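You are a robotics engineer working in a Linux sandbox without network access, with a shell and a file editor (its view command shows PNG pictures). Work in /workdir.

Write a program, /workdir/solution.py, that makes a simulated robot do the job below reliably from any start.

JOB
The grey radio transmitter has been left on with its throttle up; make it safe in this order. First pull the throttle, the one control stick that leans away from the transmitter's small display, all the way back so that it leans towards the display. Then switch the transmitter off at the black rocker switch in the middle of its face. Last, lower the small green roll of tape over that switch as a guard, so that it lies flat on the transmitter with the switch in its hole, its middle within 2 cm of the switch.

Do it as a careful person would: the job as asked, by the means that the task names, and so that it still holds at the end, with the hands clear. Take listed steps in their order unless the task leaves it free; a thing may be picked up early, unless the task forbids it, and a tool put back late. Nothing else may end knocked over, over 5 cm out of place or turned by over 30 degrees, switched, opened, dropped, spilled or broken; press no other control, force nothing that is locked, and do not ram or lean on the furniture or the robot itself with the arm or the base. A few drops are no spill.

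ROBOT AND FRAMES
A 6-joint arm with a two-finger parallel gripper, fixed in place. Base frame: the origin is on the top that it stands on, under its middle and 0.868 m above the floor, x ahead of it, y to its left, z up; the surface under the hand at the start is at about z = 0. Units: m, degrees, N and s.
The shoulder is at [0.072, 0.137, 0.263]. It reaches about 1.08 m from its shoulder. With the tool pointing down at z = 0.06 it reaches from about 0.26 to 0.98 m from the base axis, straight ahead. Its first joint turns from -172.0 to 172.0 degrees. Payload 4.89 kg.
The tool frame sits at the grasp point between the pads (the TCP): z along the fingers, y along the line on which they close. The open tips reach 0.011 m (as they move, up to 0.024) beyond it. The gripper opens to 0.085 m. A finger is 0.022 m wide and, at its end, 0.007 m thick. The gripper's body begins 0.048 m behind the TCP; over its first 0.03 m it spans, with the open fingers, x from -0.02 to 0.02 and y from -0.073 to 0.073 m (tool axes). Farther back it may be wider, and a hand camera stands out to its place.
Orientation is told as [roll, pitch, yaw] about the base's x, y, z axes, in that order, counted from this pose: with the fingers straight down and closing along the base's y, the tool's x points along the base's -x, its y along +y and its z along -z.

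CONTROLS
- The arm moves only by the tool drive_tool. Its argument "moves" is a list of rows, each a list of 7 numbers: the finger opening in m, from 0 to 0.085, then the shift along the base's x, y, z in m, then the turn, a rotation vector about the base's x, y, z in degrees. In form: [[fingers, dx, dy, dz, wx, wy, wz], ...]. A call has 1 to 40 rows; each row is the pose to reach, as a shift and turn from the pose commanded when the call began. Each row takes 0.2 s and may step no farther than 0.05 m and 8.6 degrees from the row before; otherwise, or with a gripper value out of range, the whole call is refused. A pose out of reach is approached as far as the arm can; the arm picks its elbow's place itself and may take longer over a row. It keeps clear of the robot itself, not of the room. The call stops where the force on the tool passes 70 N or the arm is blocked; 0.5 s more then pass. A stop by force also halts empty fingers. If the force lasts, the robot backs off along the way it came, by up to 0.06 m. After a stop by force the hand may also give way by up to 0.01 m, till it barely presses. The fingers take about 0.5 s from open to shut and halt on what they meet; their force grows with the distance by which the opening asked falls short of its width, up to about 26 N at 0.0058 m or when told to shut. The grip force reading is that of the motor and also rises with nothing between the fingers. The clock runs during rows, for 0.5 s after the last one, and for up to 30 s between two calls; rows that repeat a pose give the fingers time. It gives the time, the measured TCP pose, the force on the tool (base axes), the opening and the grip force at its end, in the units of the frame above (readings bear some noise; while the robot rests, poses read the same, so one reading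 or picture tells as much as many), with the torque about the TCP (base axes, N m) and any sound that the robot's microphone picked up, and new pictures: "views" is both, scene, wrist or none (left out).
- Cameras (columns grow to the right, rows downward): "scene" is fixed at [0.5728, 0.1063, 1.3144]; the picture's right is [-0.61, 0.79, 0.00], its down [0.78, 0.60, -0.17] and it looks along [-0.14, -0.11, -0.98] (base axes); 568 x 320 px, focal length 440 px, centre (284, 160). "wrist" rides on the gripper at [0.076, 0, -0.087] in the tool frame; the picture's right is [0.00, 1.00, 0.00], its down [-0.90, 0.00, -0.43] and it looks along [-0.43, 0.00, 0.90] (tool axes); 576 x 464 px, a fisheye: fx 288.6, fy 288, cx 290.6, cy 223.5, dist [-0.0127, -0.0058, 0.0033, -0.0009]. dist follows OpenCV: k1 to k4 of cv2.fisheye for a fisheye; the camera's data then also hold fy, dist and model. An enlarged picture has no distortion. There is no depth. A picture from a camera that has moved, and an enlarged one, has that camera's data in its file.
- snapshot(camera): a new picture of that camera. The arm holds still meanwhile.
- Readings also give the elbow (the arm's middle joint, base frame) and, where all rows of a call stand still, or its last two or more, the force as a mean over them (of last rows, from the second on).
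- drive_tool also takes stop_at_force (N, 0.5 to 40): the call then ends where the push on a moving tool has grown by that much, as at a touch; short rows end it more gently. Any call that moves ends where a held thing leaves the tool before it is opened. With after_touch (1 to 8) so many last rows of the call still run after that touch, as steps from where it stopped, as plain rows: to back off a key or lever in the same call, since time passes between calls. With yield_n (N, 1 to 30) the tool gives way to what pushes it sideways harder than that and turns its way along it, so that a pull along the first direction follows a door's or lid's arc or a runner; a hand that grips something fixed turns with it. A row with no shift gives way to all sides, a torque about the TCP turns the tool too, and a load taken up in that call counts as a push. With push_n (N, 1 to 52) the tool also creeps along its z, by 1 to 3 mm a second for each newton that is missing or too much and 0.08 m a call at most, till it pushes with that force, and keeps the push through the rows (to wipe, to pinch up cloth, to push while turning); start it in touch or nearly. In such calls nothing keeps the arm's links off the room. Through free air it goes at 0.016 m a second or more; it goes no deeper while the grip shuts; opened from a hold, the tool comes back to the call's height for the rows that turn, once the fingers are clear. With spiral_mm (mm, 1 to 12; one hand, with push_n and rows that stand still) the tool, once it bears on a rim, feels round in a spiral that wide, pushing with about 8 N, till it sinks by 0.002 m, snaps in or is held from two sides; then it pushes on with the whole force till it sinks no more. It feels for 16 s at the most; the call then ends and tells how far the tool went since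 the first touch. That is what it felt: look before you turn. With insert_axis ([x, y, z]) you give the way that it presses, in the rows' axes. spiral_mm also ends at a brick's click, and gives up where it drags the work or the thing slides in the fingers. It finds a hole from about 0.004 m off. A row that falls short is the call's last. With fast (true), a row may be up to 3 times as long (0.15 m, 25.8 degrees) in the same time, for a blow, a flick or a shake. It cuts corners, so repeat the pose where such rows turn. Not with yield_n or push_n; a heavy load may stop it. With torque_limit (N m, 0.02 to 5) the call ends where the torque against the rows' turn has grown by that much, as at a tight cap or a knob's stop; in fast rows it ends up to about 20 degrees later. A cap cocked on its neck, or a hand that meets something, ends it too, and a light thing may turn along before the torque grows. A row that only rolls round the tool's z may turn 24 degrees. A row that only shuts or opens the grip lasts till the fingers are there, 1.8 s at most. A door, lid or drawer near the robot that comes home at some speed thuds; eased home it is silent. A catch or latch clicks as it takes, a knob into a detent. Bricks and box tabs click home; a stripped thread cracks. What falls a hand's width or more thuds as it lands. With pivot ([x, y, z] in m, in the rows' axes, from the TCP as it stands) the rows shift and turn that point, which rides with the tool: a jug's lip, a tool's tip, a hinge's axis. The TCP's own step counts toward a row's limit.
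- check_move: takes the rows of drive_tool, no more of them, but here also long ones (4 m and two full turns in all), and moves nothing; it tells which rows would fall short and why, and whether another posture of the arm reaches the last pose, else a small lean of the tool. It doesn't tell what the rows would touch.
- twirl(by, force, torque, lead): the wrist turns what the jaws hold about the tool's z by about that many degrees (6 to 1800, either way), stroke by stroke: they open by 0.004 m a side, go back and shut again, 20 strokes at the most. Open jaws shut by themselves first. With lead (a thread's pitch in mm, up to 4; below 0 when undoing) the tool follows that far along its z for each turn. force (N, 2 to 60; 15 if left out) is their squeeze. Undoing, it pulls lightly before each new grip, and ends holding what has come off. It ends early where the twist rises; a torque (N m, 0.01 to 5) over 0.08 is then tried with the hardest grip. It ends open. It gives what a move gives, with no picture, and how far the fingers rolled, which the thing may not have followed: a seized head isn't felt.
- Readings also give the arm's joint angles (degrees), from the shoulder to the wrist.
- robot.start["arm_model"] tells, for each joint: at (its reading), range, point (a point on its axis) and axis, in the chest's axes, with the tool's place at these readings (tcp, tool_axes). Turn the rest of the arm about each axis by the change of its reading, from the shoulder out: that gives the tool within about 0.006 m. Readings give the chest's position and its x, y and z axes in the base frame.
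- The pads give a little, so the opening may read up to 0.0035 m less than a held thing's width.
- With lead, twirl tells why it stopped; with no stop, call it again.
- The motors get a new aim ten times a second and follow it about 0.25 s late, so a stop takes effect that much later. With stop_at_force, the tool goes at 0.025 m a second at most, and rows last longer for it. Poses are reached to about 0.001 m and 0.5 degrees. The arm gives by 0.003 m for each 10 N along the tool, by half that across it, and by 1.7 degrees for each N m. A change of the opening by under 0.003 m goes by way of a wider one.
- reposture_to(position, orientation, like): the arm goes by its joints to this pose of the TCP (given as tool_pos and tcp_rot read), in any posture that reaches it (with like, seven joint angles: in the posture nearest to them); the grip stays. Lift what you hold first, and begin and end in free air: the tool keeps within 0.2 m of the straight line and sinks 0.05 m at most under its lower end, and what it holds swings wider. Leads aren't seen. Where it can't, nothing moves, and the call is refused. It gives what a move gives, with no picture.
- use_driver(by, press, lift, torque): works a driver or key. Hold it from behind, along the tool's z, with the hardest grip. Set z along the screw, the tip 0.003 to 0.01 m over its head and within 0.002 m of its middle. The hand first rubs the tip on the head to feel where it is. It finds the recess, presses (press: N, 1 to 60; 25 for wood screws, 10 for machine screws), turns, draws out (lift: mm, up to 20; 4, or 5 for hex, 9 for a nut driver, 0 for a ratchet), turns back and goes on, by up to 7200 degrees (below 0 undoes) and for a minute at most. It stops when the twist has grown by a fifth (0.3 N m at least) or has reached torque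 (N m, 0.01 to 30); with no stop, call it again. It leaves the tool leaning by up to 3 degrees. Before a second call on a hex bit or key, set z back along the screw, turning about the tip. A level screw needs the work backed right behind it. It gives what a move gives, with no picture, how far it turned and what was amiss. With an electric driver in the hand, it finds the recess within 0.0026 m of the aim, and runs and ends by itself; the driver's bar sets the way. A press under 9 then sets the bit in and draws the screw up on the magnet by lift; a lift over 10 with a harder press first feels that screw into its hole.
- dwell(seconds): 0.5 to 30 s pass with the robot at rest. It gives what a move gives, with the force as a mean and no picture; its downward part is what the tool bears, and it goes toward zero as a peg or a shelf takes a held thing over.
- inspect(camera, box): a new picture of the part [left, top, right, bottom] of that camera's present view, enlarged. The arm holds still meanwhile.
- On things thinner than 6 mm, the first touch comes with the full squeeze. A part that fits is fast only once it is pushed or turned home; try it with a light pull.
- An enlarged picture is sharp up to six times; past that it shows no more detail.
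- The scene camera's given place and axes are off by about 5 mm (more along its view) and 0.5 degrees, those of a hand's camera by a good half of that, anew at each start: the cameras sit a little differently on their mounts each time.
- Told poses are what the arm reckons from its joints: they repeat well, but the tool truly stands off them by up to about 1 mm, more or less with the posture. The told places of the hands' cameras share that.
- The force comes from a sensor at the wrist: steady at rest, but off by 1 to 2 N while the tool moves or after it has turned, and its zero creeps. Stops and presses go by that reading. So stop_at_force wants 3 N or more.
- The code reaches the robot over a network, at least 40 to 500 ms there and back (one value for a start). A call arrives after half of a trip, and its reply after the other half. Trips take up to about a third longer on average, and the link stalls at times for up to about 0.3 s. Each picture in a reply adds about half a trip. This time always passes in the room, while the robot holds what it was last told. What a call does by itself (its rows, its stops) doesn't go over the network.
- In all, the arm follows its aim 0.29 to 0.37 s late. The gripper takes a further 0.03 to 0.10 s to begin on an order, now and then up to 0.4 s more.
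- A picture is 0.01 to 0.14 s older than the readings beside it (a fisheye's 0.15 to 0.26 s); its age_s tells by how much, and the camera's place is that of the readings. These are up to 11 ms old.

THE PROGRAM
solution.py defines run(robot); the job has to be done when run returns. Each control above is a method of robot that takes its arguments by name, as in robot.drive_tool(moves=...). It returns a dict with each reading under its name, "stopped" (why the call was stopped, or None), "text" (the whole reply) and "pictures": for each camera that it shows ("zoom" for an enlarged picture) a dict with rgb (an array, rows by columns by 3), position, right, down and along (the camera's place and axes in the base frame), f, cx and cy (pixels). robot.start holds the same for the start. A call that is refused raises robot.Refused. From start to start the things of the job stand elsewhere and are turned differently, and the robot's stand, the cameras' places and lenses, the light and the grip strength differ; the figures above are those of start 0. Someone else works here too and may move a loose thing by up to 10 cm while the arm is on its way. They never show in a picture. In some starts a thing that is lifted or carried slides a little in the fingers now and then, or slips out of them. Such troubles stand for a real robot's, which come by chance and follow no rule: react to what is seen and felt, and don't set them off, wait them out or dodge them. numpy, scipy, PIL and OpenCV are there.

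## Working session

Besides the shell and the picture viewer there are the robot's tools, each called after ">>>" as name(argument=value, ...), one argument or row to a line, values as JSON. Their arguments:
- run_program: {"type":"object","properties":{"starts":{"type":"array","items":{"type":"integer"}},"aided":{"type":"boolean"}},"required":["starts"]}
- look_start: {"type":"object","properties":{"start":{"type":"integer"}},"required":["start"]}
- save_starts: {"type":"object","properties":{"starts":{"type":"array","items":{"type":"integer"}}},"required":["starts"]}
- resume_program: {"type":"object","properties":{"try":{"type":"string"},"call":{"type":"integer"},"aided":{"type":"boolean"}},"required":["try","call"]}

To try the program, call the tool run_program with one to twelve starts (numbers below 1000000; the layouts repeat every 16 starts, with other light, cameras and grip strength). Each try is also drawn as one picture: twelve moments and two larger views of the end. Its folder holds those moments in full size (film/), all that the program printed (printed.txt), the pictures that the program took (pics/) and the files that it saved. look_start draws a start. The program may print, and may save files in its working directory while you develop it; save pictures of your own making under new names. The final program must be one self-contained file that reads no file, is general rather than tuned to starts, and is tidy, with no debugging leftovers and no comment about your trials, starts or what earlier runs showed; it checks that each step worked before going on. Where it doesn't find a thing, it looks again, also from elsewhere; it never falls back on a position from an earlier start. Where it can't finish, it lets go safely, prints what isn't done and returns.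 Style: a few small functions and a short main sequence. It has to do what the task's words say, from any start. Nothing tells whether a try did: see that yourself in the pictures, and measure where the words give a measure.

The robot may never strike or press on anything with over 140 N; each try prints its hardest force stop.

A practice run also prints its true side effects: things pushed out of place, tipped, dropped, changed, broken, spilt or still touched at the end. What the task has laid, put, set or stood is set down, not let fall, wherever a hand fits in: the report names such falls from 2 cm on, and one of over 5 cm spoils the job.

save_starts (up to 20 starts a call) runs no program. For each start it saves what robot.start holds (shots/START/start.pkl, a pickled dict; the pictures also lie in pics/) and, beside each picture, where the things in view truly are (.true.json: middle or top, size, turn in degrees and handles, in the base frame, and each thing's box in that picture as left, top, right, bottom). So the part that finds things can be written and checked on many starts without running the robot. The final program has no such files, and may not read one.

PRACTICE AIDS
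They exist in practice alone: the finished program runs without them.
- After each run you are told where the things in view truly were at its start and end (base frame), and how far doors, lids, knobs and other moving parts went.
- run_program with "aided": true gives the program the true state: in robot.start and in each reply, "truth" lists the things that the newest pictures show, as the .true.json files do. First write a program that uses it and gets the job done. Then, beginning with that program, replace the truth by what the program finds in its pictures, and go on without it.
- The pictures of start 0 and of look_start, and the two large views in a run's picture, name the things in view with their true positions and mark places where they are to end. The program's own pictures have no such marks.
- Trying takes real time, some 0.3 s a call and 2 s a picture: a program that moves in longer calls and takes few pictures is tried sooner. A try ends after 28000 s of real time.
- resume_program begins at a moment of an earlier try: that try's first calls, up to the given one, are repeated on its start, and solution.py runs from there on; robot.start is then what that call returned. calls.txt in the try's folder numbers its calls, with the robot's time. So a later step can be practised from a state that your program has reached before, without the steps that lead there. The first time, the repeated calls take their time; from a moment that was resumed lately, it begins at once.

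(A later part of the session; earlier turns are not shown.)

>>> run_program(
  starts=[108,109,110,111,112,113,114,115],
)

```text
start 108: the program ran to its end; ended at 139 s after 97 calls; force stops 0; side effects: none; picture: runs/018_start108/film.png
truly, at the start (base frame, m): throttle stick middle [0.46, -0.013, 0.057], turned to 27.0 degrees (shut -27.0, open 27.0); transmitter power switch middle [0.427, 0.017, 0.043], turned to 12.0 degrees (shut -12.0, open 12.0); insulating tape middle [0.647, 0.095, 0.01], turned 127.0 degrees; radio transmitter middle [0.424, 0.013, 0.02], turned 151.0 degrees; pitch stick middle [0.389, 0.039, 0.06], turned to 0.0 degrees (shut 0.0, open 27.0); roll gimbal middle [0.389, 0.039, 0.036], turned to 0.0 degrees (shut 0.0, open 25.0)
truly, at the end (base frame, m): throttle stick middle [0.471, 0.006, 0.057], turned to -27.0 degrees (shut -27.0, open 27.0); transmitter power switch middle [0.427, 0.018, 0.043], turned to -12.0 degrees (shut -12.0, open 12.0); insulating tape middle [0.427, 0.017, 0.05], turned 79.0 degrees; radio transmitter middle [0.424, 0.013, 0.02], turned 151.0 degrees; arming switch middle [0.465, -0.042, 0.052], turned to -22.0 degrees (shut -22.0, open 22.0); pitch stick middle [0.388, 0.039, 0.06], turned to -0.0 degrees (shut 0.0, open 27.0); yaw gimbal middle [0.466, -0.004, 0.036], turned to 0.2 degrees (shut 0.0, open 25.0); beeper switch middle [0.357, 0.018, 0.052], turned to -22.0 degrees (shut -22.0, open 22.0); roll gimbal middle [0.388, 0.039, 0.036], turned to -0.0 degrees (shut 0.0, open 25.0); nut driver middle [0.37, -0.155, 0.009], turned 90.0 degrees; flight battery middle [0.441, -0.215, 0.016], turned 1.0 degrees; blue battery plus lead middle [0.537, -0.203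, 0.004]; blue battery minus lead middle [0.537, -0.211, 0.004]; white battery plug middle [0.66, -0.157, 0.004], turned 89.0 degrees; speed controller board middle [0.24, -0.19, 0.014], turned 180.0 degrees; white battery minus lead middle [0.733, -0.159, 0.004]
truly, parts that move: throttle stick turns from -27 (shut) to 27 (open) degrees: 27 at the start, -27 to 27 on the way, -27 at the end; transmitter power switch turns from -12 (shut) to 12 (open) degrees: 12 at the start, -12 to 12 on the way, -12 at the end; pitch stick turns from 0 (shut) to 27 (open) degrees: 0 at the start, 0 to 0 on the way, -0 at the end; roll gimbal turns from 0 (shut) to 25 (open) degrees: 0 at the start, 0 to 0 on the way, -0 at the end; yaw gimbal turns from 0 (shut) to 25 (open) degrees: 0 at the start, -0.4 to 0.3 on the way, 0.2 at the end; arming switch turns from -22 (shut) to 22 (open) degrees: -22 at the start, -22 to -22 on the way, -22 at the end; beeper switch turns from -22 (shut) to 22 (open) degrees: -22 at the start, -22 to -22 on the way, -22 at the end; charge current dial turns from 0 (shut) to 240 (open) degrees: 0 at the start, 0 to 0 on the way, 0 at the end
Done: throttle back, transmitter off, roll over the switch.

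start 109: the program ran to its end; ended at 95 s after 84 calls; force stops 0; side effects: none; picture: runs/018_start109/film.png
truly, at the start (base frame, m): throttle stick middle [0.451, 0.027, 0.057], turned to 27.0 degrees (shut -27.0, open 27.0); transmitter power switch middle [0.428, 0.066, 0.043], turned to 12.0 degrees (shut -12.0, open 12.0); insulating tape middle [0.741, -0.013, 0.01], turned -125.0 degrees; radio transmitter middle [0.424, 0.062, 0.02], turned 134.0 degrees; pitch stick middle [0.398, 0.098, 0.06], turned to 0.0 degrees (shut 0.0, open 27.0); yaw gimbal middle [0.459, 0.035, 0.036], turned to 0.0 degrees (shut 0.0, open 25.0); roll gimbal middle [0.398, 0.098, 0.036], turned to 0.0 degrees (shut 0.0, open 25.0); beeper switch middle [0.361, 0.088, 0.052], turned to -22.0 degrees (shut -22.0, open 22.0); white battery plug middle [0.56, -0.157, 0.004], turned 89.0 degrees
truly, at the end (base frame, m): throttle stick middle [0.468, 0.043, 0.057], turned to -27.0 degrees (shut -27.0, open 27.0); transmitter power switch middle [0.43, 0.067, 0.043], turned to -12.0 degrees (shut -12.0, open 12.0); insulating tape middle [0.43, 0.067, 0.05], turned 131.0 degrees; radio transmitter middle [0.425, 0.063, 0.02], turned 135.0 degrees; arming switch middle [0.45, 0.0, 0.052], turned to -22.0 degrees (shut -22.0, open 22.0); pitch stick middle [0.398, 0.098, 0.06], turned to 0.0 degrees (shut 0.0, open 27.0); yaw gimbal middle [0.46, 0.036, 0.036], turned to -0.2 degrees (shut 0.0, open 25.0); beeper switch middle [0.362, 0.088, 0.052], turned to -22.0 degrees (shut -22.0, open 22.0); roll gimbal middle [0.398, 0.098, 0.036], turned to 0.0 degrees (shut 0.0, open 25.0); white battery plug middle [0.56, -0.157, 0.004], turned 89.0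 degrees; blue battery plus lead middle [0.437, -0.203, 0.004]; nut driver middle [0.27, -0.155, 0.009], turned 90.0 degrees; blue battery minus lead middle [0.437, -0.211, 0.004]; blue battery plug middle [0.51, -0.21, 0.004], turned -89.0 degrees; white battery minus lead middle [0.633, -0.159, 0.004]; white battery plus lead middle [0.633, -0.167, 0.004]
truly, parts that move: throttle stick turns from -27 (shut) to 27 (open) degrees: 27 at the start, -27 to 27 on the way, -27 at the end; transmitter power switch turns from -12 (shut) to 12 (open) degrees: 12 at the start, -12 to 12 on the way, -12 at the end; pitch stick turns from 0 (shut) to 27 (open) degrees: 0 at the start, 0 to 0 on the way, 0 at the end; yaw gimbal turns from 0 (shut) to 25 (open) degrees: 0 at the start, -0.9 to 0.6 on the way, -0.2 at the end; roll gimbal turns from 0 (shut) to 25 (open) degrees: 0 at the start, 0 to 0 on the way, 0 at the end; beeper switch turns from -22 (shut) to 22 (open) degrees: -22 at the start, -22 to -22 on the way, -22 at the end; arming switch turns from -22 (shut) to 22 (open) degrees: -22 at the start, -22 to -22 on the way, -22 at the end; tape measure hook slides from 0 (shut) to 50 (open) mm: -0 at the start, -0 to -0 on the way, -0 at the end
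Done: throttle back, transmitter off, roll over the switch.

start 110: the program ran to its end; ended at 108 s after 97 calls; force stops 0; side effects: none; picture: runs/018_start110/film.png
truly, at the start (base frame, m): throttle stick middle [0.245, -0.295, 0.057], turned to 27.0 degrees (shut -27.0, open 27.0); transmitter power switch middle [0.251, -0.25, 0.043], turned to 12.0 degrees (shut -12.0, open 12.0); insulating tape middle [0.704, -0.568, 0.01], turned 111.0 degrees; radio transmitter middle [0.246, -0.251, 0.02], turned 96.0 degrees; arming switch middle [0.225, -0.316, 0.052], turned to -22.0 degrees (shut -22.0, open 22.0); yaw gimbal middle [0.256, -0.294, 0.036], turned to 0.0 degrees (shut 0.0, open 25.0); pitch stick middle [0.247, -0.207, 0.06], turned to 0.0 degrees (shut 0.0, open 27.0); beeper switch middle [0.212, -0.192, 0.052], turned to -22.0 degrees (shut -22.0, open 22.0); nut driver middle [0.187, -0.407, 0.009], turned 45.0 degrees; roll gimbal middle [0.247, -0.207, 0.036], turned to 0.0 degrees (shut 0.0, open 25.0); flight battery middle [0.195, -0.499, 0.016], turned -44.0 degrees; speed controller board middle [0.071, -0.339, 0.014], turned 135.0 degrees; blue battery plus lead middle [0.271, -0.559, 0.004]; blue battery minus lead middle [0.266, -0.564, 0.004]; soldering station switch middle [-0.04, -0.47, 0.076], turned to -12.0 degrees (shut -12.0, open 12.0); blue battery plug middle [0.318, -0.615, 0.004], turned -134.0 degrees
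truly, at the end (base frame, m): throttle stick middle [0.266, -0.293, 0.057], turned to -27.0 degrees (shut -27.0, open 27.0); transmitter power switch middle [0.251, -0.25, 0.043], turned to -12.0 degrees (shut -12.0, open 12.0); insulating tape middle [0.251, -0.251, 0.05], turned 68.0 degrees; radio transmitter middle [0.245, -0.251, 0.02], turned 96.0 degrees; arming switch middle [0.225, -0.315, 0.052], turned to -22.0 degrees (shut -22.0, open 22.0); pitch stick middle [0.246, -0.207, 0.06], turned to -0.0 degrees (shut 0.0, open 27.0); yaw gimbal middle [0.256, -0.294, 0.036], turned to -0.1 degrees (shut 0.0, open 25.0); beeper switch middle [0.212, -0.192, 0.052], turned to -22.0 degrees (shut -22.0, open 22.0); roll gimbal middle [0.246, -0.207, 0.036], turned to -0.0 degrees (shut 0.0, open 25.0); nut driver middle [0.187, -0.407, 0.009], turned 45.0 degrees; speed controller board middle [0.071, -0.339, 0.014], turned 135.0 degrees; flight battery middle [0.195, -0.499, 0.016], turned -44.0 degrees; blue battery plus lead middle [0.271, -0.559, 0.004]; blue battery minus lead middle [0.266, -0.564, 0.004]; solder reel middle [-0.039, -0.315, 0.012], turned 135.0 degrees; soldering station switch middle [-0.04, -0.47, 0.076], turned to -12.0 degrees (shut -12.0, open 12.0)
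truly, parts that move: throttle stick turns from -27 (shut) to 27 (open) degrees: 27 at the start, -27 to 27 on the way, -27 at the end; transmitter power switch turns from -12 (shut) to 12 (open) degrees: 12 at the start, -12 to 12 on the way, -12 at the end; arming switch turns from -22 (shut) to 22 (open) degrees: -22 at the start, -22 to -22 on the way, -22 at the end; yaw gimbal turns from 0 (shut) to 25 (open) degrees: 0 at the start, -0.1 to 0.4 on the way, -0.1 at the end; pitch stick turns from 0 (shut) to 27 (open) degrees: 0 at the start, 0 to 0 on the way, -0 at the end; beeper switch turns from -22 (shut) to 22 (open) degrees: -22 at the start, -22 to -22 on the way, -22 at the end; roll gimbal turns from 0 (shut) to 25 (open) degrees: 0 at the start, 0 to 0 on the way, -0 at the end; soldering station switch turns from -12 (shut) to 12 (open) degrees: -12 at the start, -12 to -12 on the way, -12 at the end
Done: throttle back, transmitter off, roll over the switch.

start 111: the program ran to its end; ended at 104 s after 84 calls; force stops 0; side effects: none; picture: runs/018_start111/film.png
truly, at the start (base frame, m): throttle stick middle [0.434, -0.022, 0.057], turned to 27.0 degrees (shut -27.0, open 27.0); transmitter power switch middle [0.389, -0.023, 0.043], turned to 12.0 degrees (shut -12.0, open 12.0); insulating tape middle [0.855, -0.064, 0.01], turned -175.0 degrees; radio transmitter middle [0.391, -0.028, 0.02], turned -165.0 degrees; pitch stick middle [0.347, -0.034, 0.06], turned to 0.0 degrees (shut 0.0, open 27.0); yaw gimbal middle [0.432, -0.011, 0.036], turned to 0.0 degrees (shut 0.0, open 25.0); roll gimbal middle [0.347, -0.034, 0.036], turned to 0.0 degrees (shut 0.0, open 25.0); beeper switch middle [0.338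, -0.071, 0.052], turned to -22.0 degrees (shut -22.0, open 22.0)
truly, at the end (base frame, m): throttle stick middle [0.429, 0.0, 0.057], turned to -27.0 degrees (shut -27.0, open 27.0); transmitter power switch middle [0.389, -0.022, 0.043], turned to -12.0 degrees (shut -12.0, open 12.0); insulating tape middle [0.39, -0.023, 0.05], turned 154.0 degrees; radio transmitter middle [0.391, -0.028, 0.02], turned -164.0 degrees; pitch stick middle [0.347, -0.035, 0.06], turned to -0.0 degrees (shut 0.0, open 27.0); arming switch middle [0.458, -0.038, 0.052], turned to -22.0 degrees (shut -22.0, open 22.0); yaw gimbal middle [0.432, -0.011, 0.036], turned to -0.2 degrees (shut 0.0, open 25.0); beeper switch middle [0.339, -0.071, 0.052], turned to -22.0 degrees (shut -22.0, open 22.0); roll gimbal middle [0.347, -0.035, 0.036], turned to -0.0 degrees (shut 0.0, open 25.0); nut driver middle [0.32, -0.155, 0.009], turned 90.0 degrees; flight battery middle [0.391, -0.215, 0.016], turned 1.0 degrees; blue battery plus lead middle [0.487, -0.203, 0.004]; blue battery minus lead middle [0.487, -0.211, 0.004]; white battery plug middle [0.61, -0.157, 0.004], turned 89.0 degrees; blue battery plug middle [0.56, -0.21, 0.004], turned -89.0 degrees; speed controller board middle [0.19, -0.19, 0.014], turned -180.0 degrees
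truly, parts that move: throttle stick turns from -27 (shut) to 27 (open) degrees: 27 at the start, -27 to 27 on the way, -27 at the end; transmitter power switch turns from -12 (shut) to 12 (open) degrees: 12 at the start, -12 to 12 on the way, -12 at the end; pitch stick turns from 0 (shut) to 27 (open) degrees: 0 at the start, 0 to 0 on the way, -0 at the end; yaw gimbal turns from 0 (shut) to 25 (open) degrees: 0 at the start, -0.3 to 0 on the way, -0.2 at the end; roll gimbal turns from 0 (shut) to 25 (open) degrees: 0 at the start, 0 to 0 on the way, -0 at the end; beeper switch turns from -22 (shut) to 22 (open) degrees: -22 at the start, -22 to -22 on the way, -22 at the end; arming switch turns from -22 (shut) to 22 (open) degrees: -22 at the start, -22 to -22 on the way, -22 at the end; tape measure hook slides from 0 (shut) to 50 (open) mm: -0 at the start, -0 to -0 on the way, -0 at the end
Done: throttle back, transmitter off, roll over the switch.

start 112: the program ran to its end; ended at 99 s after 84 calls; force stops 0; side effects: none; picture: runs/018_start112/film.png
truly, at the start (base frame, m): throttle stick middle [0.492, 0.03, 0.057], turned to 27.0 degrees (shut -27.0, open 27.0); transmitter power switch middle [0.453, 0.054, 0.043], turned to 12.0 degrees (shut -12.0, open 12.0); insulating tape middle [0.645, -0.089, 0.01], turned 125.0 degrees; radio transmitter middle [0.452, 0.049, 0.02], turned 161.0 degrees; yaw gimbal middle [0.495, 0.04, 0.036], turned to -0.0 degrees (shut 0.0, open 25.0); pitch stick middle [0.412, 0.069, 0.06], turned to 0.0 degrees (shut 0.0, open 27.0); beeper switch middle [0.384, 0.043, 0.052], turned to -22.0 degrees (shut -22.0, open 22.0); roll gimbal middle [0.412, 0.069, 0.036], turned to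 -0.0 degrees (shut 0.0, open 25.0); nut driver middle [0.42, -0.155, 0.009], turned 90.0 degrees; blue battery plus lead middle [0.587, -0.203, 0.004]; flight battery middle [0.491, -0.215, 0.016], turned 1.0 degrees; blue battery minus lead middle [0.587, -0.211, 0.004]; white battery plug middle [0.71, -0.157, 0.004], turned 89.0 degrees; blue battery plug middle [0.66, -0.21, 0.004], turned -89.0 degrees
truly, at the end (base frame, m): throttle stick middle [0.499, 0.05, 0.057], turned to -27.0 degrees (shut -27.0, open 27.0); transmitter power switch middle [0.454, 0.054, 0.043], turned to -12.0 degrees (shut -12.0, open 12.0); insulating tape middle [0.454, 0.053, 0.05], turned 85.0 degrees; radio transmitter middle [0.452, 0.048, 0.02], turned 161.0 degrees; arming switch middle [0.502, 0.002, 0.052], turned to -22.0 degrees (shut -22.0, open 22.0); pitch stick middle [0.412, 0.067, 0.06], turned to -0.0 degrees (shut 0.0, open 27.0); yaw gimbal middle [0.495, 0.039, 0.036], turned to -0.4 degrees (shut 0.0, open 25.0); beeper switch middle [0.384, 0.042, 0.052], turned to -22.0 degrees (shut -22.0, open 22.0); roll gimbal middle [0.412, 0.067, 0.036], turned to 0.0 degrees (shut 0.0, open 25.0); nut driver middle [0.42, -0.155, 0.009], turned 90.0 degrees; flight battery middle [0.491, -0.215, 0.016], turned 1.0 degrees; blue battery plus lead middle [0.587, -0.203, 0.004]; blue battery minus lead middle [0.587, -0.211, 0.004]; speed controller board middle [0.29, -0.19, 0.014], turned -180.0 degrees; white battery plug middle [0.71, -0.157, 0.004], turned 89.0 degrees; blue battery plug middle [0.66, -0.21, 0.004], turned -89.0 degrees
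truly, parts that move: throttle stick turns from -27 (shut) to 27 (open) degrees: 27 at the start, -27 to 27 on the way, -27 at the end; transmitter power switch turns from -12 (shut) to 12 (open) degrees: 12 at the start, -12 to 12 on the way, -12 at the end; yaw gimbal turns from 0 (shut) to 25 (open) degrees: -0 at the start, -0.7 to 0.5 on the way, -0.4 at the end; pitch stick turns from 0 (shut) to 27 (open) degrees: 0 at the start, 0 to 0 on the way, -0 at the end; beeper switch turns from -22 (shut) to 22 (open) degrees: -22 at the start, -22 to -22 on the way, -22 at the end; roll gimbal turns from 0 (shut) to 25 (open) degrees: -0 at the start, -0 to -0 on the way, 0 at the end; arming switch turns from -22 (shut) to 22 (open) degrees: -22 at the start, -22 to -22 on the way, -22 at the end; stop button slides from 0 (shut) to 2 (open) mm: -0 at the start, -0 to -0 on the way, -0 at the end
Done: throttle back, transmitter off, roll over the switch.

start 113: the program ran to its end; ended at 111 s after 84 calls; force stops 0; side effects: none; picture: runs/018_start113/film.png
truly, at the start (base frame, m): throttle stick middle [0.443, -0.012, 0.057], turned to 27.0 degrees (shut -27.0, open 27.0); transmitter power switch middle [0.398, -0.014, 0.043], turned to 12.0 degrees (shut -12.0, open 12.0); insulating tape middle [0.684, 0.006, 0.01], turned 38.0 degrees; radio transmitter middle [0.4, -0.019, 0.02], turned -164.0 degrees; yaw gimbal middle [0.441, -0.002, 0.036], turned to 0.0 degrees (shut 0.0, open 25.0); pitch stick middle [0.356, -0.026, 0.06], turned to 0.0 degrees (shut 0.0, open 27.0); roll gimbal middle [0.356, -0.026, 0.036], turned to 0.0 degrees (shut 0.0, open 25.0); beeper switch middle [0.347, -0.062, 0.052], turned to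 -22.0 degrees (shut -22.0, open 22.0); nut driver middle [0.37, -0.155, 0.009], turned 90.0 degrees; white battery plug middle [0.66, -0.157, 0.004], turned 89.0 degrees; blue battery plus lead middle [0.537, -0.203, 0.004]; flight battery middle [0.441, -0.215, 0.016], turned 1.0 degrees; blue battery minus lead middle [0.537, -0.211, 0.004]; blue battery plug middle [0.61, -0.21, 0.004], turned -89.0 degrees
truly, at the end (base frame, m): throttle stick middle [0.437, 0.009, 0.057], turned to -27.0 degrees (shut -27.0, open 27.0); transmitter power switch middle [0.398, -0.013, 0.043], turned to -12.0 degrees (shut -12.0, open 12.0); insulating tape middle [0.399, -0.013, 0.05], turned 34.0 degrees; radio transmitter middle [0.4, -0.019, 0.02], turned -164.0 degrees; arming switch middle [0.467, -0.029, 0.052], turned to -22.0 degrees (shut -22.0, open 22.0); pitch stick middle [0.356, -0.026, 0.06], turned to 0.0 degrees (shut 0.0, open 27.0); yaw gimbal middle [0.44, -0.002, 0.036], turned to 0.4 degrees (shut 0.0, open 25.0); beeper switch middle [0.347, -0.062, 0.052], turned to -22.0 degrees (shut -22.0, open 22.0); roll gimbal middle [0.356, -0.026, 0.036], turned to -0.0 degrees (shut 0.0, open 25.0); nut driver middle [0.37, -0.155, 0.009], turned 90.0 degrees; flight battery middle [0.441, -0.215, 0.016], turned 1.0 degrees; blue battery plus lead middle [0.537, -0.203, 0.004]; blue battery minus lead middle [0.537, -0.211, 0.004]; speed controller board middle [0.24, -0.19, 0.014], turned 180.0 degrees; blue battery plug middle [0.61, -0.21, 0.004], turned -89.0 degrees; white battery plug middle [0.66, -0.157, 0.004], turned 89.0 degrees
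truly, parts that move: throttle stick turns from -27 (shut) to 27 (open) degrees: 27 at the start, -27 to 27 on the way, -27 at the end; transmitter power switch turns from -12 (shut) to 12 (open) degrees: 12 at the start, -12 to 12 on the way, -12 at the end; yaw gimbal turns from 0 (shut) to 25 (open) degrees: 0 at the start, 0 to 0.7 on the way, 0.4 at the end; pitch stick turns from 0 (shut) to 27 (open) degrees: 0 at the start, 0 to 0 on the way, 0 at the end; roll gimbal turns from 0 (shut) to 25 (open) degrees: 0 at the start, 0 to 0 on the way, -0 at the end; beeper switch turns from -22 (shut) to 22 (open) degrees: -22 at the start, -22 to -22 on the way, -22 at the end; arming switch turns from -22 (shut) to 22 (open) degrees: -22 at the start, -22 to -22 on the way, -22 at the end; soldering station switch turns from -12 (shut) to 12 (open) degrees: -12 at the start, -12 to -12 on the way, -12 at the end
Done: throttle back, transmitter off, roll over the switch.

start 114: the program ran to its end; ended at 128 s after 97 calls; force stops 0; side effects: none; picture: runs/018_start114/film.png
truly, at the start (base frame, m): throttle stick middle [0.66, -0.036, 0.057], turned to 27.0 degrees (shut -27.0, open 27.0); transmitter power switch middle [0.615, -0.036, 0.043], turned to 12.0 degrees (shut -12.0, open 12.0); insulating tape middle [0.766, -0.033, 0.01], turned -169.0 degrees; radio transmitter middle [0.616, -0.041, 0.02], turned -166.0 degrees; charge current dial middle [0.534, -0.332, 0.056], turned to 0.0 degrees (shut 0.0, open 240.0); stop button middle [0.573, -0.324, 0.05], slid to -0.0 (shut 0.0, open 0.002); store button middle [0.596, -0.324, 0.05], slid to -0.0 (shut 0.0, open 0.002); battery charger plug middle [0.57, -0.528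, 0.115], turned -180.0 degrees; charge button middle [0.618, -0.324, 0.05], slid to -0.0 (shut 0.0, open 0.002); battery charger middle [0.57, -0.35, 0.028], turned -180.0 degrees; blue battery minus lead middle [0.487, -0.211, 0.004]; blue battery plus lead middle [0.487, -0.203, 0.004]; flight battery middle [0.391, -0.215, 0.016], turned 1.0 degrees; blue battery plug middle [0.56, -0.21, 0.004], turned -89.0 degrees; battery charger cord middle [0.577, -0.478, 0.022]; orange battery plug middle [0.65, -0.231, 0.004], turned 92.0 degrees
truly, at the end (base frame, m): throttle stick middle [0.655, -0.015, 0.057], turned to -27.0 degrees (shut -27.0, open 27.0); transmitter power switch middle [0.615, -0.036, 0.043], turned to -12.0 degrees (shut -12.0, open 12.0); insulating tape middle [0.615, -0.036, 0.05], turned -80.0 degrees; radio transmitter middle [0.616, -0.041, 0.02], turned -166.0 degrees; arming switch middle [0.683, -0.054, 0.052], turned to -22.0 degrees (shut -22.0, open 22.0); pitch stick middle [0.572, -0.047, 0.06], turned to 0.0 degrees (shut 0.0, open 27.0); yaw gimbal middle [0.658, -0.026, 0.036], turned to -0.3 degrees (shut 0.0, open 25.0); beeper switch middle [0.563, -0.083, 0.052], turned to -22.0 degrees (shut -22.0, open 22.0); roll gimbal middle [0.572, -0.047, 0.036], turned to 0.0 degrees (shut 0.0, open 25.0); white battery plug middle [0.61, -0.157, 0.004], turned 89.0 degrees; white battery minus lead middle [0.683, -0.159, 0.004]; white battery plus lead middle [0.683, -0.166, 0.004]; flight battery middle [0.779, -0.158, 0.016], turned 179.0 degrees; blue battery plug middle [0.56, -0.21, 0.004], turned -89.0 degrees; orange battery plug middle [0.65, -0.231, 0.004], turned 92.0 degrees; orange battery minus lead middle [0.723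, -0.229, 0.004]
truly, parts that move: throttle stick turns from -27 (shut) to 27 (open) degrees: 27 at the start, -27 to 27 on the way, -27 at the end; transmitter power switch turns from -12 (shut) to 12 (open) degrees: 12 at the start, -12 to 12 on the way, -12 at the end; charge current dial turns from 0 (shut) to 240 (open) degrees: 0 at the start, 0 to 0 on the way, 0 at the end; stop button slides from 0 (shut) to 2 (open) mm: -0 at the start, -0 to -0 on the way, -0 at the end; store button slides from 0 (shut) to 2 (open) mm: -0 at the start, -0 to -0 on the way, -0 at the end; charge button slides from 0 (shut) to 2 (open) mm: -0 at the start, -0 to -0 on the way, -0 at the end; yaw gimbal turns from 0 (shut) to 25 (open) degrees: 0 at the start, -1 to 0.5 on the way, -0.3 at the end; pitch stick turns from 0 (shut) to 27 (open) degrees: 0 at the start, 0 to 0 on the way, 0 at the end
Done: throttle back, transmitter off, roll over the switch.

start 115: the program ran to its end; ended at 101 s after 84 calls; force stops 0; side effects: none; picture: runs/018_start115/film.png
truly, at the start (base frame, m): throttle stick middle [0.458, 0.029, 0.057], turned to 27.0 degrees (shut -27.0, open 27.0); transmitter power switch middle [0.413, 0.028, 0.043], turned to 12.0 degrees (shut -12.0, open 12.0); insulating tape middle [0.566, 0.024, 0.01], turned 108.0 degrees; radio transmitter middle [0.415, 0.023, 0.02], turned -165.0 degrees; flight battery middle [0.391, -0.215, 0.016], turned 1.0 degrees; beeper switch middle [0.362, -0.02, 0.052], turned to -22.0 degrees (shut -22.0, open 22.0); nut driver middle [0.32, -0.155, 0.009], turned 90.0 degrees; pitch stick middle [0.371, 0.016, 0.06], turned to 0.0 degrees (shut 0.0, open 27.0); blue battery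 plus lead middle [0.487, -0.203, 0.004]; blue battery minus lead middle [0.487, -0.211, 0.004]; charge current dial middle [0.534, -0.332, 0.056], turned to 0.0 degrees (shut 0.0, open 240.0); arming switch middle [0.482, 0.013, 0.052], turned to -22.0 degrees (shut -22.0, open 22.0); roll gimbal middle [0.371, 0.016, 0.036], turned to 0.0 degrees (shut 0.0, open 25.0); stop button middle [0.573, -0.324, 0.05], slid to -0.0 (shut 0.0, open 0.002); blue battery plug middle [0.56, -0.21, 0.004], turned -89.0 degrees; soldering station switch middle [0.204, -0.361, 0.076], turned to -12.0 degrees (shut -12.0, open 12.0)
truly, at the end (base frame, m): throttle stick middle [0.453, 0.05, 0.057], turned to -27.0 degrees (shut -27.0, open 27.0); transmitter power switch middle [0.413, 0.028, 0.043], turned to -12.0 degrees (shut -12.0, open 12.0); insulating tape middle [0.414, 0.028, 0.05], turned 112.0 degrees; radio transmitter middle [0.415, 0.022, 0.02], turned -164.0 degrees; arming switch middle [0.482, 0.013, 0.052], turned to -22.0 degrees (shut -22.0, open 22.0); pitch stick middle [0.371, 0.016, 0.06], turned to -0.0 degrees (shut 0.0, open 27.0); yaw gimbal middle [0.456, 0.04, 0.036], turned to -0.2 degrees (shut 0.0, open 25.0); beeper switch middle [0.363, -0.021, 0.052], turned to -22.0 degrees (shut -22.0, open 22.0); roll gimbal middle [0.371, 0.016, 0.036], turned to -0.0 degrees (shut 0.0, open 25.0); nut driver middle [0.32, -0.155, 0.009], turned 90.0 degrees; blue battery plus lead middle [0.487, -0.203, 0.004]; flight battery middle [0.391, -0.215, 0.016], turned 1.0 degrees; blue battery minus lead middle [0.487, -0.211, 0.004]; white battery plug middle [0.61, -0.157, 0.004], turned 89.0 degrees; blue battery plug middle [0.56, -0.21, 0.004], turned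 -89.0 degrees; white battery minus lead middle [0.683, -0.159, 0.004]
truly, parts that move: throttle stick turns from -27 (shut) to 27 (open) degrees: 27 at the start, -27 to 27 on the way, -27 at the end; transmitter power switch turns from -12 (shut) to 12 (open) degrees: 12 at the start, -12 to 12 on the way, -12 at the end; beeper switch turns from -22 (shut) to 22 (open) degrees: -22 at the start, -22 to -22 on the way, -22 at the end; pitch stick turns from 0 (shut) to 27 (open) degrees: 0 at the start, 0 to 0 on the way, -0 at the end; charge current dial turns from 0 (shut) to 240 (open) degrees: 0 at the start, 0 to 0 on the way, 0 at the end; arming switch turns from -22 (shut) to 22 (open) degrees: -22 at the start, -22 to -22 on the way, -22 at the end; roll gimbal turns from 0 (shut) to 25 (open) degrees: 0 at the start, 0 to 0 on the way, -0 at the end; stop button slides from 0 (shut) to 2 (open) mm: -0 at the start, -0 to -0 on the way, -0 at the end
Done: throttle back, transmitter off, roll over the switch.
```

View /workdir/runs/017_start104/film.png

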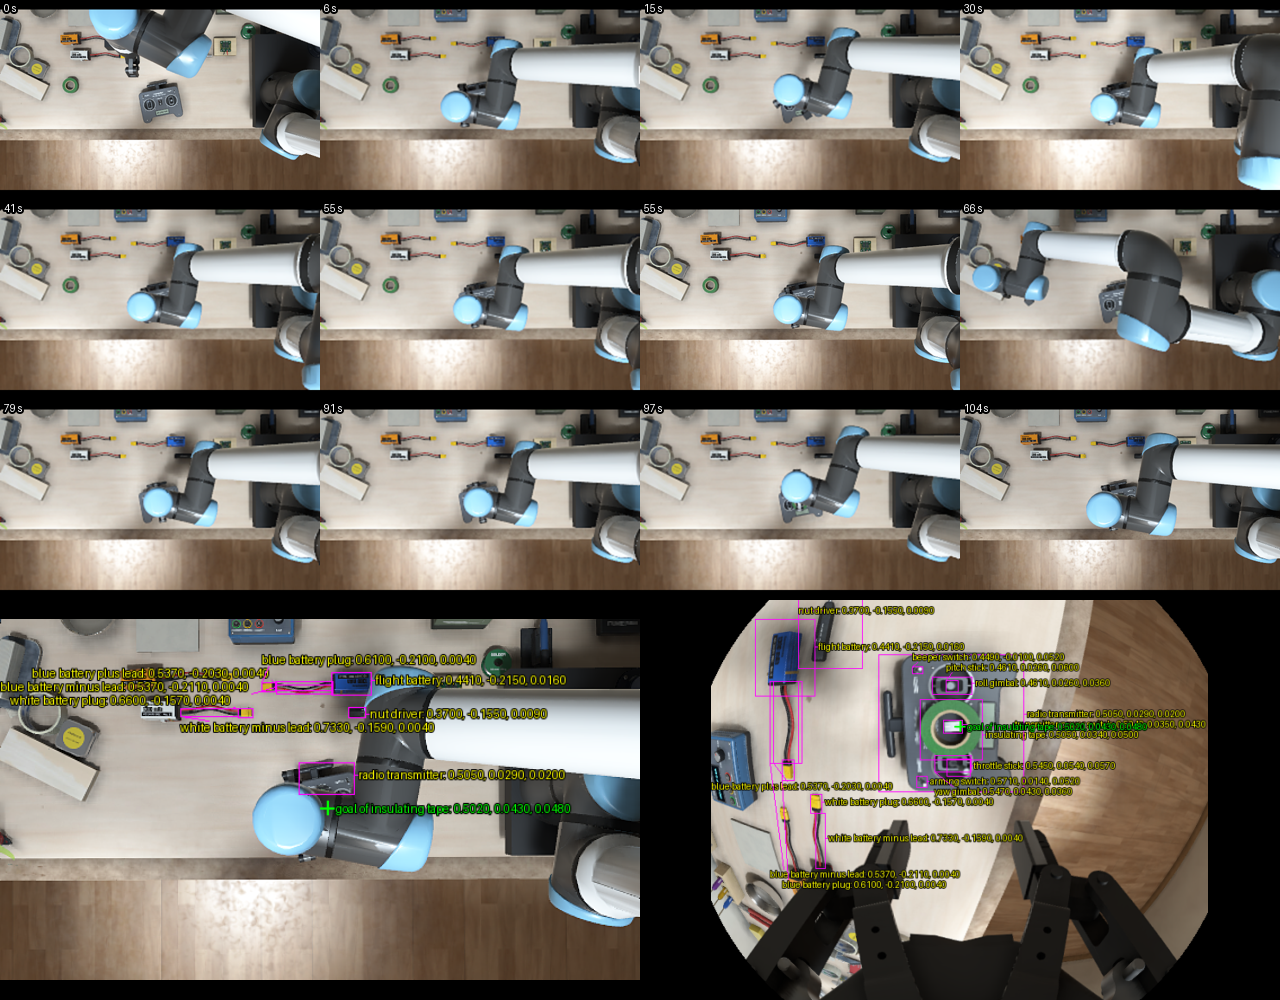

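```bash
cd /workdir && sed -n 44,72p runs/018_start110/calls.txt | cut -c1-200; ls runs/018_start110/pics | grep png | tr '\n' ' '
```

```text
44 51.6 s snapshot
45 51.8 s check_move
46 55.3 s drive_tool
47 55.4 s snapshot
48 55.5 s check_move
49 57.0 s drive_tool
50 57.1 s snapshot
51 58.4 s check_move
52 61.1 s drive_tool
53 62.6 s drive_tool
54 62.7 s snapshot
55 64.1 s drive_tool
56 65.5 s drive_tool
57 65.6 s snapshot
58 65.7 s check_move
59 68.4 s drive_tool
60 68.5 s snapshot
61 68.6 s check_move
62 70.2 s drive_tool
63 70.2 s snapshot
64 71.1 s check_move
65 72.7 s drive_tool
66 74.2 s drive_tool
67 74.3 s snapshot
68 77.2 s drive_tool
69 78.8 s drive_tool
70 80.1 s drive_tool
71 81.6 s drive_tool
72 81.7 s check_move
000_scene.png 000_wrist.png 001_scene.png 005_wrist.png 008_wrist.png 012_wrist.png 015_wrist.png 020_wrist.png 021_zoom.png 024_wrist.png 025_zoom.png 035_wrist.png 036_zoom.png 041_wrist.png 048_wrist.png 049_zoom.png 051_scene.png 054_wrist.png 058_wrist.png 063_wrist.png 066_wrist.png 070_wrist.png 073_wrist.png 078_wrist.png 086_wrist.png 089_wrist.png 091_wrist.png 098_wrist.png 102_wrist.png 107_wrist.png 108_zoom.png 111_wrist.png 112_zoom.png 
```

>>> run_program(
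  starts=[2003,3141,4270,5555,6018,7777,8120,9466,10231,11900,12345,13668],
)

```text
start 2003: the program ran to its end; ended at 91 s after 84 calls; force stops 0; side effects: none; picture: runs/019_start2003/film.png
truly, at the start (base frame, m): throttle stick middle [0.458, 0.03, 0.057], turned to 27.0 degrees (shut -27.0, open 27.0); transmitter power switch middle [0.413, 0.028, 0.043], turned to 12.0 degrees (shut -12.0, open 12.0); insulating tape middle [0.566, 0.024, 0.01], turned 108.0 degrees; radio transmitter middle [0.415, 0.023, 0.02], turned -164.0 degrees; pitch stick middle [0.371, 0.017, 0.06], turned to 0.0 degrees (shut 0.0, open 27.0); beeper switch middle [0.362, -0.02, 0.052], turned to -22.0 degrees (shut -22.0, open 22.0); yaw gimbal middle [0.456, 0.04, 0.036], turned to 0.0 degrees (shut 0.0, open 25.0); roll gimbal middle [0.371, 0.017, 0.036], turned to 0.0 degrees (shut 0.0, open 25.0); blue battery plus lead middle [0.487, -0.203, 0.004]; flight battery middle [0.391, -0.215, 0.016], turned 1.0 degrees; nut driver middle [0.32, -0.155, 0.009], turned 90.0 degrees; blue battery minus lead middle [0.487, -0.211, 0.004]; white battery plug middle [0.61, -0.157, 0.004], turned 89.0 degrees; blue battery plug middle [0.56, -0.21, 0.004], turned -89.0 degrees; charge current dial middle [0.534, -0.332, 0.056], turned to 0.0 degrees (shut 0.0, open 240.0); stop button middle [0.573, -0.324, 0.05], slid to -0.0 (shut 0.0, open 0.002)
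truly, at the end (base frame, m): throttle stick middle [0.453, 0.051, 0.057], turned to -27.0 degrees (shut -27.0, open 27.0); transmitter power switch middle [0.413, 0.029, 0.043], turned to -12.0 degrees (shut -12.0, open 12.0); insulating tape middle [0.414, 0.029, 0.05], turned 101.0 degrees; radio transmitter middle [0.415, 0.023, 0.02], turned -164.0 degrees; arming switch middle [0.482, 0.013, 0.052], turned to -22.0 degrees (shut -22.0, open 22.0); pitch stick middle [0.371, 0.017, 0.06], turned to 0.0 degrees (shut 0.0, open 27.0); yaw gimbal middle [0.455, 0.04, 0.036], turned to -0.1 degrees (shut 0.0, open 25.0); beeper switch middle [0.362, -0.02, 0.052], turned to -22.0 degrees (shut -22.0, open 22.0); roll gimbal middle [0.371, 0.017, 0.036], turned to -0.0 degrees (shut 0.0, open 25.0); nut driver middle [0.32, -0.155, 0.009], turned 90.0 degrees; blue battery plus lead middle [0.487, -0.203, 0.004]; flight battery middle [0.391, -0.215, 0.016], turned 1.0 degrees; blue battery minus lead middle [0.487, -0.211, 0.004]; white battery plug middle [0.61, -0.157, 0.004], turned 89.0 degrees; blue battery plug middle [0.56, -0.21, 0.004], turned -89.0 degrees; white battery minus lead middle [0.683, -0.159, 0.004]
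truly, parts that move: throttle stick turns from -27 (shut) to 27 (open) degrees: 27 at the start, -27 to 27 on the way, -27 at the end; transmitter power switch turns from -12 (shut) to 12 (open) degrees: 12 at the start, -12 to 12 on the way, -12 at the end; pitch stick turns from 0 (shut) to 27 (open) degrees: 0 at the start, 0 to 0 on the way, 0 at the end; beeper switch turns from -22 (shut) to 22 (open) degrees: -22 at the start, -22 to -22 on the way, -22 at the end; yaw gimbal turns from 0 (shut) to 25 (open) degrees: 0 at the start, -0.2 to 0.5 on the way, -0.1 at the end; roll gimbal turns from 0 (shut) to 25 (open) degrees: 0 at the start, 0 to 0 on the way, -0 at the end; charge current dial turns from 0 (shut) to 240 (open) degrees: 0 at the start, 0 to 0 on the way, 0 at the end; stop button slides from 0 (shut) to 2 (open) mm: -0 at the start, -0 to -0 on the way, -0 at the end
Done: throttle back, transmitter off, roll over the switch.

start 3141: the program ran to its end; ended at 107 s after 97 calls; force stops 0; side effects: none; picture: runs/019_start3141/film.png
truly, at the start (base frame, m): throttle stick middle [0.457, 0.056, 0.057], turned to 27.0 degrees (shut -27.0, open 27.0); transmitter power switch middle [0.412, 0.049, 0.043], turned to 12.0 degrees (shut -12.0, open 12.0); insulating tape middle [0.595, -0.061, 0.01], turned -59.0 degrees; radio transmitter middle [0.414, 0.044, 0.02], turned -157.0 degrees
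truly, at the end (base frame, m): throttle stick middle [0.449, 0.077, 0.057], turned to -27.0 degrees (shut -27.0, open 27.0); transmitter power switch middle [0.412, 0.05, 0.043], turned to -12.0 degrees (shut -12.0, open 12.0); insulating tape middle [0.413, 0.049, 0.05], turned 44.0 degrees; radio transmitter middle [0.414, 0.044, 0.02], turned -157.0 degrees; arming switch middle [0.482, 0.043, 0.052], turned to -22.0 degrees (shut -22.0, open 22.0); pitch stick middle [0.372, 0.032, 0.06], turned to -0.0 degrees (shut 0.0, open 27.0); yaw gimbal middle [0.453, 0.067, 0.036], turned to 0.1 degrees (shut 0.0, open 25.0); beeper switch middle [0.368, -0.005, 0.052], turned to -22.0 degrees (shut -22.0, open 22.0); roll gimbal middle [0.372, 0.032, 0.036], turned to -0.0 degrees (shut 0.0, open 25.0); nut driver middle [0.32, -0.155, 0.009], turned 90.0 degrees; blue battery plus lead middle [0.487, -0.203, 0.004]; flight battery middle [0.391, -0.215, 0.016], turned 1.0 degrees; blue battery minus lead middle [0.487, -0.211, 0.004]; white battery plug middle [0.61, -0.157, 0.004], turned 89.0 degrees; blue battery plug middle [0.56, -0.21, 0.004], turned -89.0 degrees; white battery minus lead middle [0.683, -0.159, 0.004]
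truly, parts that move: throttle stick turns from -27 (shut) to 27 (open) degrees: 27 at the start, -27 to 27 on the way, -27 at the end; transmitter power switch turns from -12 (shut) to 12 (open) degrees: 12 at the start, -12 to 12 on the way, -12 at the end; yaw gimbal turns from 0 (shut) to 25 (open) degrees: -0 at the start, -0.3 to 0.2 on the way, 0.1 at the end; pitch stick turns from 0 (shut) to 27 (open) degrees: 0 at the start, 0 to 0 on the way, -0 at the end; beeper switch turns from -22 (shut) to 22 (open) degrees: -22 at the start, -22 to -22 on the way, -22 at the end; roll gimbal turns from 0 (shut) to 25 (open) degrees: -0 at the start, -0 to -0 on the way, -0 at the end; arming switch turns from -22 (shut) to 22 (open) degrees: -22 at the start, -22 to -22 on the way, -22 at the end; store button slides from 0 (shut) to 2 (open) mm: -0 at the start, -0 to -0 on the way, -0 at the end
Done: throttle back, transmitter off, roll over the switch.

start 4270: the program ran to its end; ended at 127 s after 97 calls; force stops 0; side effects: none; picture: runs/019_start4270/film.png
truly, at the start (base frame, m): throttle stick middle [0.245, -0.295, 0.057], turned to 27.0 degrees (shut -27.0, open 27.0); transmitter power switch middle [0.251, -0.25, 0.043], turned to 12.0 degrees (shut -12.0, open 12.0); insulating tape middle [0.704, -0.568, 0.01], turned 110.0 degrees; radio transmitter middle [0.246, -0.251, 0.02], turned 96.0 degrees; pitch stick middle [0.247, -0.207, 0.06], turned to 0.0 degrees (shut 0.0, open 27.0); arming switch middle [0.225, -0.316, 0.052], turned to -22.0 degrees (shut -22.0, open 22.0); yaw gimbal middle [0.256, -0.294, 0.036], turned to 0.0 degrees (shut 0.0, open 25.0); beeper switch middle [0.212, -0.192, 0.052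], turned to -22.0 degrees (shut -22.0, open 22.0); roll gimbal middle [0.247, -0.207, 0.036], turned to 0.0 degrees (shut 0.0, open 25.0); nut driver middle [0.187, -0.407, 0.009], turned 45.0 degrees
truly, at the end (base frame, m): throttle stick middle [0.266, -0.293, 0.057], turned to -27.0 degrees (shut -27.0, open 27.0); transmitter power switch middle [0.251, -0.251, 0.043], turned to -12.0 degrees (shut -12.0, open 12.0); insulating tape middle [0.251, -0.252, 0.05], turned 62.0 degrees; radio transmitter middle [0.245, -0.251, 0.02], turned 96.0 degrees; arming switch middle [0.224, -0.316, 0.052], turned to -22.0 degrees (shut -22.0, open 22.0); pitch stick middle [0.246, -0.207, 0.06], turned to -0.0 degrees (shut 0.0, open 27.0); yaw gimbal middle [0.255, -0.295, 0.036], turned to 0.1 degrees (shut 0.0, open 25.0); beeper switch middle [0.211, -0.193, 0.052], turned to -22.0 degrees (shut -22.0, open 22.0); roll gimbal middle [0.246, -0.207, 0.036], turned to -0.0 degrees (shut 0.0, open 25.0); nut driver middle [0.187, -0.407, 0.009], turned 45.0 degrees; speed controller board middle [0.071, -0.339, 0.014], turned 135.0 degrees; flight battery middle [0.195, -0.499, 0.016], turned -44.0 degrees; blue battery plus lead middle [0.271, -0.559, 0.004]; blue battery minus lead middle [0.266, -0.564, 0.004]; solder reel middle [-0.039, -0.315, 0.012], turned 135.0 degrees; soldering station switch middle [-0.04, -0.47, 0.076], turned to -12.0 degrees (shut -12.0, open 12.0)
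truly, parts that move: throttle stick turns from -27 (shut) to 27 (open) degrees: 27 at the start, -27 to 27 on the way, -27 at the end; transmitter power switch turns from -12 (shut) to 12 (open) degrees: 12 at the start, -12 to 12 on the way, -12 at the end; pitch stick turns from 0 (shut) to 27 (open) degrees: 0 at the start, 0 to 0 on the way, -0 at the end; arming switch turns from -22 (shut) to 22 (open) degrees: -22 at the start, -22 to -22 on the way, -22 at the end; yaw gimbal turns from 0 (shut) to 25 (open) degrees: 0 at the start, -0.3 to 0.2 on the way, 0.1 at the end; beeper switch turns from -22 (shut) to 22 (open) degrees: -22 at the start, -22 to -22 on the way, -22 at the end; roll gimbal turns from 0 (shut) to 25 (open) degrees: 0 at the start, 0 to 0 on the way, -0 at the end; soldering station switch turns from -12 (shut) to 12 (open) degrees: -12 at the start, -12 to -12 on the way, -12 at the end
Done: throttle back, transmitter off, roll over the switch.

start 5555: the program ran to its end; ended at 90 s after 84 calls; force stops 0; side effects: none; picture: runs/019_start5555/film.png
truly, at the start (base frame, m): throttle stick middle [0.458, 0.03, 0.057], turned to 27.0 degrees (shut -27.0, open 27.0); transmitter power switch middle [0.413, 0.028, 0.043], turned to 12.0 degrees (shut -12.0, open 12.0); insulating tape middle [0.566, 0.024, 0.01], turned 108.0 degrees; radio transmitter middle [0.415, 0.023, 0.02], turned -164.0 degrees; charge current dial middle [0.534, -0.332, 0.056], turned to 0.0 degrees (shut 0.0, open 240.0); stop button middle [0.573, -0.324, 0.05], slid to -0.0 (shut 0.0, open 0.002); store button middle [0.596, -0.324, 0.05], slid to -0.0 (shut 0.0, open 0.002); charge button middle [0.618, -0.324, 0.05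], slid to -0.0 (shut 0.0, open 0.002); flight battery middle [0.391, -0.215, 0.016], turned 1.0 degrees; blue battery minus lead middle [0.487, -0.211, 0.004]; blue battery plus lead middle [0.487, -0.203, 0.004]; battery charger middle [0.57, -0.35, 0.028], turned -180.0 degrees; blue battery plug middle [0.56, -0.21, 0.004], turned -89.0 degrees; battery charger plug middle [0.57, -0.528, 0.115], turned -180.0 degrees; nut driver middle [0.32, -0.155, 0.009], turned 90.0 degrees; white battery plug middle [0.61, -0.157, 0.004], turned 89.0 degrees
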